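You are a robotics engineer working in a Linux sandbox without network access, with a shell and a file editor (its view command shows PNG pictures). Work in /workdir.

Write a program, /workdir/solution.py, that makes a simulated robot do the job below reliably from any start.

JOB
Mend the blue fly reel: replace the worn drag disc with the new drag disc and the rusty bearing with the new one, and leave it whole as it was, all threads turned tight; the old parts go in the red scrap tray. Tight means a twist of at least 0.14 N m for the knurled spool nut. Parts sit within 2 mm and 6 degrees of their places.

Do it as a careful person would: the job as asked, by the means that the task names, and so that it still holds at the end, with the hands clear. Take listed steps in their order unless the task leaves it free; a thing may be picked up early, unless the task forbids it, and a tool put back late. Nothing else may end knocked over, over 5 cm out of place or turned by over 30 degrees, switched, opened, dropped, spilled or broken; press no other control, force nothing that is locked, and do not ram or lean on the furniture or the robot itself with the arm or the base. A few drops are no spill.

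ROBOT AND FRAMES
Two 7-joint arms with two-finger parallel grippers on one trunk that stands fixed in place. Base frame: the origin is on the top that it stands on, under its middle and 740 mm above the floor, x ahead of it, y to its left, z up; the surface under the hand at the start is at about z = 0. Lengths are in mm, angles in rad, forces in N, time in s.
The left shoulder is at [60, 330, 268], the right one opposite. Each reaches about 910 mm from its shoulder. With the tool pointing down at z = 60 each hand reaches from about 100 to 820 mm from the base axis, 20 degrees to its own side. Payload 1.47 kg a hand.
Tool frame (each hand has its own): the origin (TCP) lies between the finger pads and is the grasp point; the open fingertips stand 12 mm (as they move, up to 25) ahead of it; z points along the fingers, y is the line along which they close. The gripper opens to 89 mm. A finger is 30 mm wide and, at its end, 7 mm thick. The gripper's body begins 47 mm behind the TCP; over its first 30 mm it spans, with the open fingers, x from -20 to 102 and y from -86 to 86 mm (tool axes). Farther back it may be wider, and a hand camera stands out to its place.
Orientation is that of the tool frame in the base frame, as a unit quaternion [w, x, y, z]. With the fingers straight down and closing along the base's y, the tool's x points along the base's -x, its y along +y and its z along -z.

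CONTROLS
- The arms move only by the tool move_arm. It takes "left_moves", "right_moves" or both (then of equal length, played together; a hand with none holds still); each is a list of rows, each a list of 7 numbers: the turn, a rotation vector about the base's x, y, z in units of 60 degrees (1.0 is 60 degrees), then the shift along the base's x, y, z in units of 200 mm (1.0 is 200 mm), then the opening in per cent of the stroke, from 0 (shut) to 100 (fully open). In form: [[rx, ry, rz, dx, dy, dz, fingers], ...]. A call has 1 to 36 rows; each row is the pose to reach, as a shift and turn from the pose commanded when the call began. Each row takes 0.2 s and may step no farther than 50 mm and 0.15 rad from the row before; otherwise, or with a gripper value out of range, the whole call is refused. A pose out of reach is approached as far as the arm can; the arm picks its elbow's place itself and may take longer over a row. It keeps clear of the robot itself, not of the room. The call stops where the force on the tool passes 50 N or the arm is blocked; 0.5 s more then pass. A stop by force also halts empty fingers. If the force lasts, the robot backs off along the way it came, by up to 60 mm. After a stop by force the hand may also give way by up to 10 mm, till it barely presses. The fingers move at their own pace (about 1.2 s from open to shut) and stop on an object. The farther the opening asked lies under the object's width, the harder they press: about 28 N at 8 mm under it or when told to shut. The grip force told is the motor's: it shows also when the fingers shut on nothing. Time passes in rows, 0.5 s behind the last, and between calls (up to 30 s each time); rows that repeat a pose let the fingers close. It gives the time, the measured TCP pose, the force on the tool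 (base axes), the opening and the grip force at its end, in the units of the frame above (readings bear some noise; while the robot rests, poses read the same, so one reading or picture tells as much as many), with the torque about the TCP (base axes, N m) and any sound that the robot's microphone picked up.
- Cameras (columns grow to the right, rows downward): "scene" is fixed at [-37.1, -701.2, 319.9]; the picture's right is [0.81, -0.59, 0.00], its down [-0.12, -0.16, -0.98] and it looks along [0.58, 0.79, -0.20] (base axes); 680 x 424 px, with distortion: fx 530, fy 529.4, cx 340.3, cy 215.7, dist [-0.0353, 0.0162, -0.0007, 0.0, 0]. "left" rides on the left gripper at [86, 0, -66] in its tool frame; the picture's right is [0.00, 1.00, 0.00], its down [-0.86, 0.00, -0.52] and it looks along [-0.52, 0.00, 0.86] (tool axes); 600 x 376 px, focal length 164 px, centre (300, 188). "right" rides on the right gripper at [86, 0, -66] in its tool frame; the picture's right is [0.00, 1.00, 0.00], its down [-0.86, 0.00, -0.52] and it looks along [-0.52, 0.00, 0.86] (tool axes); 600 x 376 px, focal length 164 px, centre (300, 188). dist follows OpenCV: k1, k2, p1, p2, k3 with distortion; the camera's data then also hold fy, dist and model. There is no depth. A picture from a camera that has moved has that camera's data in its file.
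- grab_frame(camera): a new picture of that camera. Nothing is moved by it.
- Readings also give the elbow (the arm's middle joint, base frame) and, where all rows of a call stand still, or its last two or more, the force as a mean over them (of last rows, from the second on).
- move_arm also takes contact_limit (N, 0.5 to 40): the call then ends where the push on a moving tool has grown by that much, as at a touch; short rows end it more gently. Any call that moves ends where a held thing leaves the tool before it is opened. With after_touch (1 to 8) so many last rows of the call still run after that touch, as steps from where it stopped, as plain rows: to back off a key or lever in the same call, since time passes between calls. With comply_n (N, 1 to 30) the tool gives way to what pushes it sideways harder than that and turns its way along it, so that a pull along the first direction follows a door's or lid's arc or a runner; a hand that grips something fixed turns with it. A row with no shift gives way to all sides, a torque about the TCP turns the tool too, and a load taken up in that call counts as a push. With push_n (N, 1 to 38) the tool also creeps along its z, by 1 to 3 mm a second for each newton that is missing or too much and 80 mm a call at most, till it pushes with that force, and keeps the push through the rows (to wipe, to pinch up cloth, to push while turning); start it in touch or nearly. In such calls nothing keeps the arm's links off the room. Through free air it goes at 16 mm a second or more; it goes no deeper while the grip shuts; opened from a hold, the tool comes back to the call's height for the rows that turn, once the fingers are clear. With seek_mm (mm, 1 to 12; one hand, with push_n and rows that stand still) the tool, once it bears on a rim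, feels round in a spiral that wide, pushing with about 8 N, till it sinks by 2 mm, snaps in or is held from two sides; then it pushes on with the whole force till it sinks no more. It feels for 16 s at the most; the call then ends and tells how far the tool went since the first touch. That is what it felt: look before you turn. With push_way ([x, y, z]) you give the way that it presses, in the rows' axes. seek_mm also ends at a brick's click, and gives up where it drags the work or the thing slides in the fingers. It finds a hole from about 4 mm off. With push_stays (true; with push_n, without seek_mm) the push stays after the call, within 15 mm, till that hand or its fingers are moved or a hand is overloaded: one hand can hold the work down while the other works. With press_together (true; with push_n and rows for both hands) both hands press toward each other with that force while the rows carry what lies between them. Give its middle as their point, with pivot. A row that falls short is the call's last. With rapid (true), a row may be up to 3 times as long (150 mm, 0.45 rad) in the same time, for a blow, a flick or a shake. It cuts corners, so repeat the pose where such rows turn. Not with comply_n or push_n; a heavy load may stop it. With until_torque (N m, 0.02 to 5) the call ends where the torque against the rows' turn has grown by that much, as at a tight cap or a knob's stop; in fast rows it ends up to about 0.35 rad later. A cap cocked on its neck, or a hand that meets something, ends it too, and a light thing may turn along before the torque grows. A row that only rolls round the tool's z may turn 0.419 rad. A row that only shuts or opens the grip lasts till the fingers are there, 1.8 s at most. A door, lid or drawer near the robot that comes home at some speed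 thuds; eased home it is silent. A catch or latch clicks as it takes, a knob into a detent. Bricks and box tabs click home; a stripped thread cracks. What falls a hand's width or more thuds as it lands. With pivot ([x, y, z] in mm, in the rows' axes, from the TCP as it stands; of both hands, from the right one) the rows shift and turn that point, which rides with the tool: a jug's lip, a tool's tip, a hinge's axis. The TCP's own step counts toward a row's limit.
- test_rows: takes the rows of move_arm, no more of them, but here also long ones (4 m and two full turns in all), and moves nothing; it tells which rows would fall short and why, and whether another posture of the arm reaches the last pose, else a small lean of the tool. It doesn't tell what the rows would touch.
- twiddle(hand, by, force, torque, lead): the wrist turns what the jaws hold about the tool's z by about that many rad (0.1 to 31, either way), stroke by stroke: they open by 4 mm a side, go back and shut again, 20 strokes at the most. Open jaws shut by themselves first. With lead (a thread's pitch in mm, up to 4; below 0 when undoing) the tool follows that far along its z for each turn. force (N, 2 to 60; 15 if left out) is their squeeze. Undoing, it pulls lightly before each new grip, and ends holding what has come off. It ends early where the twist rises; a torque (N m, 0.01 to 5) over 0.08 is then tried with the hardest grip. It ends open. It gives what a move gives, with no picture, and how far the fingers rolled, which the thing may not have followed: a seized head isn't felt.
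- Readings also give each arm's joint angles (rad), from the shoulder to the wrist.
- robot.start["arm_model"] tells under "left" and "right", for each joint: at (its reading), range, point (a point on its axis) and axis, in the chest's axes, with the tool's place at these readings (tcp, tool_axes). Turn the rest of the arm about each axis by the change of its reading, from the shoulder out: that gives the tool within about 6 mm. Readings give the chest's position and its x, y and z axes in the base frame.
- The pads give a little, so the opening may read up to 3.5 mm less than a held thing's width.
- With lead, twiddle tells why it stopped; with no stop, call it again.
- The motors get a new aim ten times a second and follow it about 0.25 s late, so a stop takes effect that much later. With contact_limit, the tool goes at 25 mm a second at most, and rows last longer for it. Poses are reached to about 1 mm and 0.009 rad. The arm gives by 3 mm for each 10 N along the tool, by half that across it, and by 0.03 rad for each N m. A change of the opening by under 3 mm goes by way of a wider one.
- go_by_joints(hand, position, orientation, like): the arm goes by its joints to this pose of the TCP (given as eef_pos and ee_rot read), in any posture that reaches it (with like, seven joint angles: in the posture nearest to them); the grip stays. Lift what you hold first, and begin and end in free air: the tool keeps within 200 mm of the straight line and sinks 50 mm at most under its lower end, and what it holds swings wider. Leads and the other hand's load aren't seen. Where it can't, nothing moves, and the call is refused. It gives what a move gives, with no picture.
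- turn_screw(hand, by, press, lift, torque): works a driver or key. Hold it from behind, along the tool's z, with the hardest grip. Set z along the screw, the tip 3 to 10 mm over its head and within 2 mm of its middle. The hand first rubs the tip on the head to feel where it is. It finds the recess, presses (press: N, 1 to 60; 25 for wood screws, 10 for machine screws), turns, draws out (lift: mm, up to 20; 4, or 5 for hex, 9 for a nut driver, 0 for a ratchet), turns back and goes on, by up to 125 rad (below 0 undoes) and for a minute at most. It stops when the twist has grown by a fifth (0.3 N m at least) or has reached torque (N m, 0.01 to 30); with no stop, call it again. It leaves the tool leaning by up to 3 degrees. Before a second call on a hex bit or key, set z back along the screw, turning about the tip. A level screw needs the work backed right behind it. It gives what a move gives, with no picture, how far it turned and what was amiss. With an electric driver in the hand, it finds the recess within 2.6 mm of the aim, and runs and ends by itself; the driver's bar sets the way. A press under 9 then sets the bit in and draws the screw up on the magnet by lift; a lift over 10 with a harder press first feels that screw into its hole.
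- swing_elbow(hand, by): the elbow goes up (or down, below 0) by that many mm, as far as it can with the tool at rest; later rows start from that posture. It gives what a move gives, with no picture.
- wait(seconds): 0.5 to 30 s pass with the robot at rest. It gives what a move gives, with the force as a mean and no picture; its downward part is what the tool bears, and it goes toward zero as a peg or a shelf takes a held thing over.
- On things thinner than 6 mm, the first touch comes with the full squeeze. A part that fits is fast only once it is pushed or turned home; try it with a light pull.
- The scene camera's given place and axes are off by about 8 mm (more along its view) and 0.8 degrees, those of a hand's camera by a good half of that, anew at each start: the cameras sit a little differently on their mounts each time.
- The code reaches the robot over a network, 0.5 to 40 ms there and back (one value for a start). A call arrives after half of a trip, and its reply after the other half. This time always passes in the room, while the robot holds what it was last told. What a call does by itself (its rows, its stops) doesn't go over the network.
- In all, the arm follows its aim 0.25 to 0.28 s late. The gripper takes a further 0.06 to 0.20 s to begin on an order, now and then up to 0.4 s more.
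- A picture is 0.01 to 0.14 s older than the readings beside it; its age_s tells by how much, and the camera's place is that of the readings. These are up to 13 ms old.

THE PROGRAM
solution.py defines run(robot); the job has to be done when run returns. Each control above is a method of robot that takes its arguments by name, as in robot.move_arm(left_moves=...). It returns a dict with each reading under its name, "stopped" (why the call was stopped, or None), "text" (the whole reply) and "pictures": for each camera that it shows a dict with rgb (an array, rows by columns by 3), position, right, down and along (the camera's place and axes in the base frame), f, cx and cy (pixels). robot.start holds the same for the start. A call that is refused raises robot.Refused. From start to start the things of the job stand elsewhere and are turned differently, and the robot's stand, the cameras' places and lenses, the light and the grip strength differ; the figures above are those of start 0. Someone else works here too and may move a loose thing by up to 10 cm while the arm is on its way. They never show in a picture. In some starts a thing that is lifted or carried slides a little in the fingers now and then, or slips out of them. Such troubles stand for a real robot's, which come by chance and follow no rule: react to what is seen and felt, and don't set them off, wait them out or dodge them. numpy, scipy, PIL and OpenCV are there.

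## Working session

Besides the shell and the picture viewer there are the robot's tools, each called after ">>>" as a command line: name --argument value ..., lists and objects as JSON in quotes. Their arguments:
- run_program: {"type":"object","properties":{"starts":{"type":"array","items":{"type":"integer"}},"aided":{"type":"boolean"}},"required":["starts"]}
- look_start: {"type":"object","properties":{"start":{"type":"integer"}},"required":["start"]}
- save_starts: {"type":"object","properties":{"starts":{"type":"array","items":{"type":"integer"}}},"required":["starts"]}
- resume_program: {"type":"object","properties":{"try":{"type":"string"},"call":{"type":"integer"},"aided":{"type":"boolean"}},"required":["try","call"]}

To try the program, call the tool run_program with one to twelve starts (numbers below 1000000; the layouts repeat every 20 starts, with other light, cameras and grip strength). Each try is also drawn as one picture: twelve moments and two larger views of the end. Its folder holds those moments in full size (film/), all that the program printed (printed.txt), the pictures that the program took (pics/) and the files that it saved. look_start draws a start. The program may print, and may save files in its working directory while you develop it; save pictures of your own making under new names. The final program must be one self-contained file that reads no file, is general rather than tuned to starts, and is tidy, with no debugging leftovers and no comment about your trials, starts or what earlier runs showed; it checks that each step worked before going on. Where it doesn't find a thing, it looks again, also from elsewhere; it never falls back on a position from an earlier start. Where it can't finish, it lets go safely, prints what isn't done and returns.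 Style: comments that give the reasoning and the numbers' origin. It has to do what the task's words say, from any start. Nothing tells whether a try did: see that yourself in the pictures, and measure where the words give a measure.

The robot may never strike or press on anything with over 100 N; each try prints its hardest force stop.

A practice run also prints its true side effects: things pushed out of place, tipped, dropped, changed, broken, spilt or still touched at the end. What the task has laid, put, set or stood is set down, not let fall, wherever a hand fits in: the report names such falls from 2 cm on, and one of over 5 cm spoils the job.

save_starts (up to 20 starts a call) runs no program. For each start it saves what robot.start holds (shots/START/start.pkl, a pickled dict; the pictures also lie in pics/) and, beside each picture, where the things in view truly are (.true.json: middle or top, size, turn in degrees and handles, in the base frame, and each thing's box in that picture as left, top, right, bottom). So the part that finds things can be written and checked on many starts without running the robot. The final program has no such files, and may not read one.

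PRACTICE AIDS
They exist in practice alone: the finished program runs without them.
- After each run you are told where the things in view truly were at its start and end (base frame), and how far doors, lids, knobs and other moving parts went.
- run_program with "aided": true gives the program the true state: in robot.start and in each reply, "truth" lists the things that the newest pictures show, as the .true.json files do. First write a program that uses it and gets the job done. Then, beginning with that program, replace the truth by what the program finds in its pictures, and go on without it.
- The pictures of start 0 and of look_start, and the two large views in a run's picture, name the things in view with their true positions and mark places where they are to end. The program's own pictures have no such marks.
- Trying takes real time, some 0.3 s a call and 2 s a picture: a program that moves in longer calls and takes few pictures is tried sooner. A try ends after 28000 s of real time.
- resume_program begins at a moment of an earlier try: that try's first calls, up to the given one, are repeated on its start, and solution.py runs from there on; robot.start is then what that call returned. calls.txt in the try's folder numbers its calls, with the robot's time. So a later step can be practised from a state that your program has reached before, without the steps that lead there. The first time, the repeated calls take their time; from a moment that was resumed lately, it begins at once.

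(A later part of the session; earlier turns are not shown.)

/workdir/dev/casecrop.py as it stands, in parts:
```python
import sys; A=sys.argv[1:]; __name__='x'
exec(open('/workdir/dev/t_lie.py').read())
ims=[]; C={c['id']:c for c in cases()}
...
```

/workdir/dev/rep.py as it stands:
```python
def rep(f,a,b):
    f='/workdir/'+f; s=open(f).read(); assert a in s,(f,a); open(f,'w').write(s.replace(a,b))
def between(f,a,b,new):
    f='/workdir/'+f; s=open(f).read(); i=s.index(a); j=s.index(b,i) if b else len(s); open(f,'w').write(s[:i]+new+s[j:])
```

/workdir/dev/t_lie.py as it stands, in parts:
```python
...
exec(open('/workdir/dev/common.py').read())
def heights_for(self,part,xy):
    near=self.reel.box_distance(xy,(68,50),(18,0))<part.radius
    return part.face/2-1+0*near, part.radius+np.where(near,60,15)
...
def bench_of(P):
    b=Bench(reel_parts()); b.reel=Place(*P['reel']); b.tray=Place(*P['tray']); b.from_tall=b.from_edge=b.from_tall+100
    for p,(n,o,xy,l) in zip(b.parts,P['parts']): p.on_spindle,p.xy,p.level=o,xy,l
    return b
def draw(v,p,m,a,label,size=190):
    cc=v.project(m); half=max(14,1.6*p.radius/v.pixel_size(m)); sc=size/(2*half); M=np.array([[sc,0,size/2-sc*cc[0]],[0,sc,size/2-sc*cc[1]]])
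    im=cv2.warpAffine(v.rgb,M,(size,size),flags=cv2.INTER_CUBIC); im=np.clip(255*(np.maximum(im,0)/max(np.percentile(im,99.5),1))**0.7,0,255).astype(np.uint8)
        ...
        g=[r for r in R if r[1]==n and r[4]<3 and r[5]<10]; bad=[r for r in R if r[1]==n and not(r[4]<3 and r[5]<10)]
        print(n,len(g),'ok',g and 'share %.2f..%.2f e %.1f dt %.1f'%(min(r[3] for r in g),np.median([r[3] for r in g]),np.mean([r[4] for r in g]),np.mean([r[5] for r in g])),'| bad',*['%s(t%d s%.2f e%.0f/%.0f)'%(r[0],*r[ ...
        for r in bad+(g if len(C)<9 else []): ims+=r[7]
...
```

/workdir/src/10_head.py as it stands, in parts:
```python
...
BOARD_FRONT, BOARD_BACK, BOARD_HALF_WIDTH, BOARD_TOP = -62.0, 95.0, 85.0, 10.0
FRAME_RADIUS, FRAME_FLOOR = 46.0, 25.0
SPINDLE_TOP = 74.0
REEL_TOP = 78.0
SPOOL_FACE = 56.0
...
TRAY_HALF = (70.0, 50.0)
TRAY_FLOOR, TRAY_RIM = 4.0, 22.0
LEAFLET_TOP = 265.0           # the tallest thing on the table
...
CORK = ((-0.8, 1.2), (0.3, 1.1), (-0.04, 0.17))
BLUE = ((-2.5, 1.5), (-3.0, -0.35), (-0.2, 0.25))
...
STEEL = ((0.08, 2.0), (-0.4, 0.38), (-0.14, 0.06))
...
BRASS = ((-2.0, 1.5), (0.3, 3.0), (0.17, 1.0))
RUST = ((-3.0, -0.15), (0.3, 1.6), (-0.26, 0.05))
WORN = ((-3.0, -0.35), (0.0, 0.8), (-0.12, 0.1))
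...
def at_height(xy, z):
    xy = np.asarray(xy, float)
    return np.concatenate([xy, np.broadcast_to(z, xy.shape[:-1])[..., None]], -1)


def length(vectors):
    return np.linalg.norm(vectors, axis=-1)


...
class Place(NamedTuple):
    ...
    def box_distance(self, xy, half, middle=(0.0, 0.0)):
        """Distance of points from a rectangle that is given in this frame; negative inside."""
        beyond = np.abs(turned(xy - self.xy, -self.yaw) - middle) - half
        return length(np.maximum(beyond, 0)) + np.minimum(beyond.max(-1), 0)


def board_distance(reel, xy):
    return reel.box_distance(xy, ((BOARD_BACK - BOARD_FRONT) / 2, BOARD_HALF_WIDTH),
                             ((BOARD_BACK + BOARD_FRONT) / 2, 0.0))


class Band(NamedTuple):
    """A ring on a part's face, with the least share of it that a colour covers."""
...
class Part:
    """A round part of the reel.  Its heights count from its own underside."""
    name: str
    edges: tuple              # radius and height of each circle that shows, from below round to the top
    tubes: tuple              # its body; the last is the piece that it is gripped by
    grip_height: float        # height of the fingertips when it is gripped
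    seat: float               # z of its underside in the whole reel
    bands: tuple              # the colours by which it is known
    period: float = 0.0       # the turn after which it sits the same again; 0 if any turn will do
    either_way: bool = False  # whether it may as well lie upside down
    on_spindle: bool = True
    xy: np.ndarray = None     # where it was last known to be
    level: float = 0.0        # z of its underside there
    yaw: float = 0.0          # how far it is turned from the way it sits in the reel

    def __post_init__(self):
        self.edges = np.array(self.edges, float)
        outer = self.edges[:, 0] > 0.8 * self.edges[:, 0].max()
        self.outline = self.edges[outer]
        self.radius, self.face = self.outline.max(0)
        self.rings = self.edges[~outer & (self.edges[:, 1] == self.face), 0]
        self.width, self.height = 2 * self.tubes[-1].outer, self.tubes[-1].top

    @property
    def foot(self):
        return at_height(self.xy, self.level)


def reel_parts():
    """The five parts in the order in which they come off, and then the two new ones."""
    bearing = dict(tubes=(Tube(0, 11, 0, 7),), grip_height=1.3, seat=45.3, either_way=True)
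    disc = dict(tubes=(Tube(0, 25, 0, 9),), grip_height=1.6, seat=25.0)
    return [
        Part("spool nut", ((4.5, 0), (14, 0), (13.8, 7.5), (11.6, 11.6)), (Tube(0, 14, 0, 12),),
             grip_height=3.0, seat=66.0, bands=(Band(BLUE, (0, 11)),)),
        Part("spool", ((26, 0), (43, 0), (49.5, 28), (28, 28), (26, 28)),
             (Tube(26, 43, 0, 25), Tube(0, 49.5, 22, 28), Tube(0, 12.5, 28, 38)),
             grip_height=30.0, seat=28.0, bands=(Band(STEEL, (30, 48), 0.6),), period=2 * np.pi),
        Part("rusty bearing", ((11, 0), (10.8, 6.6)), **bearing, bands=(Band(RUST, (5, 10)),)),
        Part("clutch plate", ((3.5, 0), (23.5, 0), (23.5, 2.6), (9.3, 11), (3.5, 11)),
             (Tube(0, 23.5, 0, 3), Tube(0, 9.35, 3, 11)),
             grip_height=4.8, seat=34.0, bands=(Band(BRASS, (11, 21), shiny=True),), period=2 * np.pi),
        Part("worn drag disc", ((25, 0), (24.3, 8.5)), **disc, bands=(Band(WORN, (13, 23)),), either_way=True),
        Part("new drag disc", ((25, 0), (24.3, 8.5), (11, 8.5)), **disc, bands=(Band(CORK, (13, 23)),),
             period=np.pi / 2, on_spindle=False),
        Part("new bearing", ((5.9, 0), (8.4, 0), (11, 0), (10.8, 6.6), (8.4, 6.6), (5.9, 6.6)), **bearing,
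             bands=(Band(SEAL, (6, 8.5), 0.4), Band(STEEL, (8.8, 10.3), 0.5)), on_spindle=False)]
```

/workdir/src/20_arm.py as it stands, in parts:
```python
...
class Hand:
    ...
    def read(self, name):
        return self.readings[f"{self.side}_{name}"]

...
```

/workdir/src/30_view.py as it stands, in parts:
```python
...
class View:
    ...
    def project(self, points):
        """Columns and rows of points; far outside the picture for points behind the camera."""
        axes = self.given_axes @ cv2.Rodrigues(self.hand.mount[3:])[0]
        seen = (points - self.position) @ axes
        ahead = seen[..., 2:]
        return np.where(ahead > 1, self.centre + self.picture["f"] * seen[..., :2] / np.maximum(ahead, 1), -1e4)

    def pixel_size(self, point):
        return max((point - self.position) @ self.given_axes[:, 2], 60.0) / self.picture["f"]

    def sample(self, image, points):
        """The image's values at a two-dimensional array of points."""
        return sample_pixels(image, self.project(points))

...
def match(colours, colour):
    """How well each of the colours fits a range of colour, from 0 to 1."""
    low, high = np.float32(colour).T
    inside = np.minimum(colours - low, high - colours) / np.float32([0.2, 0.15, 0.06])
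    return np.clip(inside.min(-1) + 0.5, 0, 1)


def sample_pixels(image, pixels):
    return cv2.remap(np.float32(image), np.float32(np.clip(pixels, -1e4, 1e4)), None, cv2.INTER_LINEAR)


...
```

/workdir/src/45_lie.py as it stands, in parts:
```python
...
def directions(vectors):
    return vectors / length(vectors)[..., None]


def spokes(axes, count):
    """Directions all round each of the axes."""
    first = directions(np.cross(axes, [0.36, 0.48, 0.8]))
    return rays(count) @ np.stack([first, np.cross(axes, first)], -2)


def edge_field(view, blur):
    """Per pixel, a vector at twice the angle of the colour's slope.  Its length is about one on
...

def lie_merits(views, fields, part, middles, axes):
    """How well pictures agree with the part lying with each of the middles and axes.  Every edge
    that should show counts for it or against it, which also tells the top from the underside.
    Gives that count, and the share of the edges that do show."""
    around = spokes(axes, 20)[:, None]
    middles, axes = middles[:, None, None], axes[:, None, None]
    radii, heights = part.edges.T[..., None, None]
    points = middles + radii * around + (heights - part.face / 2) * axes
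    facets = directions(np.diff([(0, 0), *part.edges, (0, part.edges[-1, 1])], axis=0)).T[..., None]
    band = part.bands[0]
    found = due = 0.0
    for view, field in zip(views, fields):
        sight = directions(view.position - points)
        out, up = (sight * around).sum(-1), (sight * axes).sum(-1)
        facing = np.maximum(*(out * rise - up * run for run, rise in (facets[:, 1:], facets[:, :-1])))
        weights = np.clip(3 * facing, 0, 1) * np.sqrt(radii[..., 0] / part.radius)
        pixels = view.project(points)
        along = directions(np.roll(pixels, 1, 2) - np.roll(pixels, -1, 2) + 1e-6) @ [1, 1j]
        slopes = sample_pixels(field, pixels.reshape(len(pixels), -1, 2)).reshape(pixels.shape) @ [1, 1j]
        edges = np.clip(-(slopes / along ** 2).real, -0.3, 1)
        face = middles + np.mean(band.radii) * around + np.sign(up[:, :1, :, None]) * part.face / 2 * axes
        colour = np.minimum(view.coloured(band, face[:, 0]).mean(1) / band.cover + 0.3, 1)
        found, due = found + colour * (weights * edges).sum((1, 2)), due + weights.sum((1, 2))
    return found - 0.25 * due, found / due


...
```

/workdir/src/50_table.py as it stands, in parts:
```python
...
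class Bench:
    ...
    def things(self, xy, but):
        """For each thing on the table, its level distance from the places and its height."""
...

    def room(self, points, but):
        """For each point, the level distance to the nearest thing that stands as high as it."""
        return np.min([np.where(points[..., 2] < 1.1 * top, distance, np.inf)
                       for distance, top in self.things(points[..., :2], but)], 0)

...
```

```bash
cd /workdir; python - <<'E'
exec(open('dev/rep.py').read())
f='src/10_head.py'
rep(f,"FRAME_RADIUS, FRAME_FLOOR = 46.0, 25.0\nSPINDLE_TOP = 74.0\n","FRAME_INSIDE, FRAME_RADIUS, FRAME_FLOOR, FRAME_TOP = 45.5, 50.0, 25.0, 53.0\nSPINDLE_RADIUS, SPINDLE_TOP = 4.0, 74.0\n")
rep(f,"RED = (","METAL = ((-0.35, 2.0), (-0.4, 0.42), (-0.14, 0.06))      # steel at a slant mirrors the room, not the lamp\nRED = (")
rep(f,"""    period: float = 0.0 ""","""    sides: tuple              # the colours of its underside and its top, however it lies
    period: float = 0.0 """)
rep(f,"bands=(Band(BLUE, (0, 11)),))","bands=(Band(BLUE, (0, 11)),), sides=(BLUE, BLUE))")
rep(f,"bands=(Band(STEEL, (30, 48), 0.6),), period","bands=(Band(STEEL, (30, 48), 0.6),), sides=(METAL, METAL),\n             period")
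rep(f,"bands=(Band(RUST, (5, 10)),))","bands=(Band(RUST, (5, 10)),), sides=(RUST, RUST))")
rep(f,"shiny=True),), period","shiny=True),), sides=(BRASS, BRASS),\n             period")
rep(f,"bands=(Band(WORN, (13, 23)),), either_way","bands=(Band(WORN, (13, 23)),), sides=(METAL, WORN),\n             either_way")
rep(f,"             period=np.pi / 2,","             sides=(METAL, CORK), period=np.pi / 2,")
rep(f,"(8.8, 10.3), 0.5)), on_spindle","(8.8, 10.3), 0.5)), sides=(METAL, METAL), on_spindle")
f='src/50_table.py'
rep(f,'''    def room(self, points, but):''','''    def solids(self, xy, but):
        """The same with the table itself, and with the reel piece by piece."""
        out, box = length(xy - self.reel.xy), self.reel.box_distance
        return self.things(xy, [but, "reel"]) + [
            (np.full(out.shape, -np.inf), 0.0), (self.tray.box_distance(xy, TRAY_HALF), TRAY_FLOOR),
            (board_distance(self.reel, xy), BOARD_TOP), (out - FRAME_RADIUS, FRAME_FLOOR),
            (np.maximum(out - FRAME_RADIUS, FRAME_INSIDE - out), FRAME_TOP), (out - SPINDLE_RADIUS, SPINDLE_TOP),
            (box(xy, (13.0, 45.0), (70.0, 0.0)), 50.0), (box(xy, (5.0, 7.0), (54.0, 0.0)), 46.0),      # block and stem
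            *((out - tube.outer, part.seat + tube.top) for part in self.parts if part.on_spindle for tube in part.tubes)]

    def relief(self, xy, but, within=0.0):
        """The height of the highest thing at the places, or within a distance of them."""
        return np.max([np.where(distance < within, top, 0.0) for distance, top in self.solids(xy, but)], 0)

    def clearance(self, points, but):
        """For each point, how far it is beside or above the nearest thing."""
        return np.min([np.maximum(distance, points[..., 2] - top) for distance, top in self.solids(points[..., :2], but)], 0)

    def room(self, points, but):''')
between('src/45_lie.py','def lie_merits',None,'''def lie_merits(clues, part, middles, axes):
    """How well pictures agree with the part lying with each of the middles and axes: the share of
    its outline that shows, with its colour inside.  What shows on one side only is taken off, or
    any straight edge would do.  The rings on a face count for or against it, to tell the two apart."""
    around = spokes(axes, 20)[:, None]
    middles, axes = middles[:, None, None], axes[:, None, None]
    radii, heights = part.edges.T[..., None, None]
    points = middles + radii * around + (heights - part.face / 2) * axes
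    facets = directions(np.diff([(0, 0), *part.edges, (0, part.edges[-1, 1])], axis=0)).T[..., None]
    ring = radii[..., 0] < part.outline[:, 0].min()
    merits = []
    for view, field, colours in clues:
        sight = directions(view.position - points)
        out, up = (sight * around).sum(-1), (sight * axes).sum(-1)
        below, above = (out * rise - up * run for run, rise in (facets[:, :-1], facets[:, 1:]))
        pixels = view.project(points)
        chords = (np.roll(pixels, 1, 2) - np.roll(pixels, -1, 2)) @ [1, 1j] + 1e-6
        weights = np.abs(chords) * np.clip(6 * np.maximum(below, above), 0, 1) * np.where(np.minimum(below, above) > 0, CREASE, 1)
        slopes = sample_pixels(field, pixels.reshape(len(pixels), -1, 2)).reshape(pixels.shape) @ [1, 1j]
        shown = weights * (np.clip(-(slopes * chords.conj() / chords).real, -0.3, 1) - PEN * ring)
        outward = directions(pixels - view.project(middles) + 1e-6) @ [1, 1j]
        across = 1j * chords / np.abs(chords)
        lopsided = np.abs((shown * across * np.sign((across * outward.conj()).real)).sum((1, 2)))
        top = up[:, 0, 0] > 0
        face = (middles + 0.7 * part.radius * around + np.where(top, 0.4, -0.4)[:, None, None, None] * part.face * axes)[:, 0]
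        colour = view.sample(colours, face).mean(1)[np.arange(len(top)), top.astype(int)]
        girth = np.maximum((weights * ~ring).sum((1, 2)), 1) ** NORM * (4 * np.pi * part.radius / view.pixel_size(middles[:, 0, 0])) ** (1 - NORM)
        merits.append((shown.sum((1, 2)) - LOP * lopsided) / girth * np.minimum(0.2 + colour, 1))
    return np.mean(merits, 0)

CREASE,PEN,LOP,NORM=0.5,0.25,0.7,1.0

def find_lie(views, part, around, reach, bench):
    """How the part lies near a place, as a merit, its middle and its axis.  Guesses are drawn where
    it could rest and where its colour and some edge show, and the best of them are bred."""
    random = np.random.default_rng(0)
    colours = [np.dstack([np.maximum(match(view.colours, side), view.glare) * ~view.table for side in part.sides]) for view in views]
    xy = around + random.uniform(-reach, reach, (300, 400, 2))
    low, high = (np.minimum(bench.relief(xy, part, within), LEAFLET_TOP) for within in (-5, part.radius))
    middles = at_height(xy, random.uniform(low + part.face / 2 - 2, np.minimum(high, np.maximum(low, REEL_TOP)) + part.radius))
    chance = 1.0 * (low < LEAFLET_TOP)
    for view, colour in zip(views, colours):
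        size = 0.5 * part.radius / view.pixel_size(at_height(around, 0.0))
        coloured, edged = (ndimage.gaussian_filter(sign, size) for sign in (colour.max(-1), length(edge_field(view, 0.0)) ** 2))
        chance *= (view.sample(coloured * np.minimum(edged, 0.03), middles) + 1e-3) ** (3 / len(views))
    middles = random.choice(middles.reshape(-1, 3), 16000, p=(chance / chance.sum()).ravel())
    axes = directions(random.normal(size=middles.shape))
    for blur, keep, young, spread in ((1.5, 16000, 1, 0), (1.5, 500, 12, 2.5), (1.0, 150, 20, 2), (1.0, 50, 30, 1.5),
                                      (0.5, 20, 50, 1), (0.0, 8, 80, 0.6), (0.0, 3, 100, 0.3), (0.0, 1, 100, 0.15)):
        clues = [(view, edge_field(view, blur), colour) for view, colour in zip(views, colours)]
        shifts, tips = spread * random.normal(size=(2, keep, young, 3))
        shifts[:, 0] = tips[:, 0] = 0
        middles = middles[:keep, None] + shifts
        axes = directions(axes[:keep, None] + 1.5 * tips / part.radius)
        axes[:, 1::4] *= -1
        batches = (np.array_split(a.reshape(-1, 3), keep * young // 500 + 1) for a in (middles, axes))
        merits = np.concatenate([lie_merits(clues, part, *batch) for batch in zip(*batches)]).reshape(keep, young)
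        order = np.argsort(-merits.max(1))
        middles, axes = (a[order, merits.argmax(1)[order]] for a in (middles, axes))
    return merits.max(), middles[0], axes[0]


''')
rep('src/30_view.py',"return max((point - self.position) @ self.given_axes[:, 2], 60.0)","return np.maximum((point - self.position) @ self.given_axes[:, 2], 60.0)")
rep('dev/t_lie.py',"    for p,(n,o,xy,l) in zip(b.parts,P['parts']): p.on_spindle,p.xy,p.level=o,xy,l\n","""    for p,(n,o,xy,l) in zip(b.parts,P['parts']):
        p.on_spindle,p.xy,p.level=o,xy,l
        if not o and l>10: p.xy=None
""")
rep('dev/t_lie.py',"def heights_for","exec(os.environ.get('X',''))\ndef heights_for")
E
export OMP_NUM_THREADS=1 OPENBLAS_NUM_THREADS=1; time python dev/t_lie.py 60
```

```text
clutch plate 6 ok share 0.41..0.71 e 1.2 dt 1.4 | bad
new bearing 3 ok share 0.44..0.51 e 1.5 dt 2.5 | bad 21.0-3(t0 s0.85 e2/20) 21.0-4(t180 s0.77 e2/20) 21.1-3(t90 s0.37 e70/80) 21.10-3(t0 s0.58 e2/19) 21.10-4(t90 s0.33 e50/34) 21.11-2(t0 s0.90 e1/19) 21.11-3(t180 s0.82 e1/23) 21.11-4(t0 s0.87 e2/17) 21.12-7(t180 s0.73 e2/16) 21.12-8(t180 s0.76 e3/22) 21.12-9(t0 s0.75 e2/19) 21.13-3(t180 s0.57 e2/18) 21.13-4(t0 s0.55 e2/20) 21.13-5(t180 s0.50 e2/22) 21.14-6(t180 s0.83 e2/18) 21.14-7(t180 s0.87 e1/15) 21.15-1(t0 s0.72 e2/14) 21.15-2(t0 s0.87 e1/16) 21.15-3(t180 s0.90 e1/14) 21.16-3(t0 s0.88 e2/15) 21.4-6(t90 s0.36 e54/11) 21.5-7(t180 s0.89 e1/12)
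new drag disc 13 ok share 0.49..0.68 e 1.1 dt 3.2 | bad 21.11-5(t163 s0.66 e3/10) 21.13-6(t0 s0.25 e8/5) 21.4-8(t0 s0.63 e2/12) 21.8-10(t0 s0.71 e2/11)
rusty bearing 5 ok share 0.65..0.69 e 2.2 dt 4.0 | bad 21.0-2(t0 s0.41 e6/54) 21.12-6(t180 s0.76 e2/11) 21.14-5(t0 s0.76 e3/10) 21.5-3(t0 s0.69 e3/12)
spool 11 ok share 0.72..0.80 e 1.0 dt 1.2 | bad 21.13-2(t0 s0.20 e36/166)
spool nut 19 ok share 0.41..0.67 e 1.9 dt 2.7 | bad 21.1-0(t0 s0.48 e5/172) 21.1-1(t0 s0.53 e4/177) 21.12-0(t0 s0.62 e5/167) 21.14-2(t0 s0.62 e5/174) 21.16-1(t0 s0.58 e5/170) 21.16-2(t0 s0.46 e4/168) 21.4-0(t0 s0.59 e6/168) 21.4-1(t0 s0.61 e5/169) 21.8-2(t0 s0.71 e6/159)
worn drag disc 3 ok share 0.40..0.49 e 1.3 dt 0.7 | bad
time 3.8
real	3m22.229s
user	6m2.159s
sys	0m4.927s
```

```bash
cd /workdir; python - <<'E'
exec(open('dev/rep.py').read())
f='src/45_lie.py'
rep(f,"def lie_merits(clues, part, middles, axes):","def lie_merits(clues, part, bench, middles, axes):")
rep(f,"    return np.mean(merits, 0)\n","    sunk = -bench.clearance(points[:, ~ring[:, 0], ::2], part).min((1, 2))\n    return np.mean(merits, 0) * (1 - SINK * np.clip(sunk - 0.5, 0, 4))\n")
rep(f,"lie_merits(clues, part, *batch)","lie_merits(clues, part, bench, *batch)")
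rep(f,"CREASE,PEN,LOP,NORM=0.5,0.25,0.7,1.0","CREASE,PEN,LOP,NORM,SINK,N0=0.5,0.25,0.5,0.5,0.1,16000")
rep(f,"16000, p=","N0, p=")
rep(f,"(1.5, 16000, 1, 0), (1.5, 500, 12, 2.5), (1.0, 150, 20, 2)","(1.5, N0, 1, 0), (1.5, N0 // 32, 12, 2.5), (1.0, max(50, N0 // 100), 20, 2)")
rep('dev/t_lie.py',"*['%s(t%d s%.2f e%.0f/%.0f)'%(r[0],*r[2:6]) for r in bad])","len(bad),*['%s(t%d s%.2f e%.0f/%.0f)'%(r[0],*r[2:6]) for r in sorted(bad,key=lambda r:-r[4]-r[5])[:6]])")
E
export OMP_NUM_THREADS=1 OPENBLAS_NUM_THREADS=1; for X in "N0=2500" "N0=2500;LOP=0" "N0=2500;NORM=0" "N0=2500;CREASE=1"; do echo $X; X=$X python dev/t_lie.py 18; done
```

```text
N0=2500
clutch plate 6 ok share 0.38..0.74 e 0.9 dt 1.2 | bad 0
new bearing 5 ok share 0.23..0.40 e 1.7 dt 3.9 | bad 20 21.12-9(t0 s0.76 e3/22) 21.13-3(t180 s0.58 e3/21) 21.12-8(t180 s0.78 e3/20) 21.13-5(t180 s0.42 e4/19) 21.10-3(t0 s0.59 e3/17) 21.0-4(t180 s0.80 e2/18)
new drag disc 16 ok share 0.36..0.70 e 1.2 dt 2.9 | bad 1 21.13-6(t0 s0.30 e12/2)
rusty bearing 8 ok share 0.67..0.74 e 1.2 dt 2.1 | bad 1 21.0-2(t0 s0.39 e7/54)
spool 11 ok share 0.76..0.85 e 1.0 dt 0.9 | bad 1 21.13-2(t0 s0.16 e27/154)
spool nut 26 ok share 0.41..0.66 e 1.3 dt 2.2 | bad 2 21.8-1(t180 s0.68 e3/176) 21.12-2(t90 s0.30 e2/57)
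worn drag disc 3 ok share 0.37..0.50 e 1.2 dt 0.7 | bad 0
time 1.9
N0=2500;LOP=0
clutch plate 6 ok share 0.41..0.76 e 0.9 dt 0.9 | bad 0
new bearing 4 ok share 0.28..0.48 e 1.2 dt 3.6 | bad 21 21.12-8(t180 s0.81 e3/21) 21.12-9(t0 s0.80 e3/20) 21.13-4(t0 s0.61 e3/19) 21.11-3(t180 s0.83 e3/20) 21.0-4(t180 s0.84 e2/19) 21.1-3(t90 s0.27 e9/12)
new drag disc 14 ok share 0.53..0.76 e 0.9 dt 2.1 | bad 3 21.0-6(t180 s0.27 e2/18) 21.11-5(t163 s0.70 e3/10) 21.13-6(t0 s0.35 e7/3)
rusty bearing 8 ok share 0.49..0.76 e 1.1 dt 1.4 | bad 1 21.12-6(t180 s0.81 e2/10)
spool 10 ok share 0.83..0.91 e 1.2 dt 1.0 | bad 2 21.13-2(t0 s0.35 e17/2) 21.4-4(t0 s0.51 e3/5)
spool nut 27 ok share 0.43..0.72 e 1.2 dt 1.7 | bad 1 21.12-2(t90 s0.33 e4/50)
worn drag disc 3 ok share 0.34..0.53 e 1.7 dt 0.8 | bad 0
time 1.8
N0=2500;NORM=0
clutch plate 6 ok share 0.34..0.75 e 0.9 dt 1.2 | bad 0
new bearing 8 ok share 0.19..0.39 e 1.3 dt 5.4 | bad 17 21.13-5(t180 s0.43 e4/17) 21.12-7(t180 s0.74 e2/18) 21.10-3(t0 s0.60 e3/18) 21.12-8(t180 s0.80 e2/18) 21.13-4(t0 s0.59 e2/17) 21.13-3(t180 s0.60 e3/17)
new drag disc 16 ok share 0.33..0.72 e 1.2 dt 3.0 | bad 1 21.13-6(t0 s0.33 e7/4)
rusty bearing 8 ok share 0.71..0.77 e 1.3 dt 1.3 | bad 1 21.0-2(t0 s0.38 e6/54)
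spool 11 ok share 0.77..0.85 e 1.0 dt 0.8 | bad 1 21.13-2(t0 s0.19 e17/4)
spool nut 15 ok share 0.38..0.63 e 1.1 dt 2.7 | bad 13 21.16-0(t180 s0.56 e2/178) 21.13-0(t180 s0.79 e3/177) 21.8-0(t180 s0.82 e3/176) 21.12-1(t180 s0.77 e3/176) 21.10-1(t180 s0.82 e2/176) 21.14-0(t180 s0.76 e4/175)
worn drag disc 3 ok share 0.34..0.50 e 1.3 dt 0.5 | bad 0
time 1.7
N0=2500;CREASE=1
clutch plate 6 ok share 0.42..0.79 e 0.9 dt 0.9 | bad 0
new bearing 6 ok share 0.27..0.52 e 1.2 dt 4.3 | bad 19 21.1-3(t90 s0.19 e9/27) 21.12-7(t180 s0.80 e3/19) 21.12-8(t180 s0.83 e2/19) 21.10-3(t0 s0.65 e3/17) 21.12-9(t0 s0.82 e2/17) 21.0-4(t180 s0.84 e2/15)
new drag disc 15 ok share 0.53..0.79 e 1.0 dt 2.3 | bad 2 21.0-6(t180 s0.23 e6/18) 21.13-6(t0 s0.27 e9/12)
rusty bearing 7 ok share 0.69..0.72 e 1.2 dt 0.9 | bad 2 21.0-2(t0 s0.38 e4/31) 21.12-6(t180 s0.79 e2/13)
spool 11 ok share 0.99..1.12 e 1.0 dt 0.7 | bad 1 21.13-2(t0 s0.25 e16/5)
spool nut 26 ok share 0.44..0.75 e 1.2 dt 1.9 | bad 2 21.11-0(t180 s0.70 e4/175) 21.12-2(t90 s0.32 e3/51)
worn drag disc 3 ok share 0.36..0.52 e 1.4 dt 0.6 | bad 0
time 1.7
```

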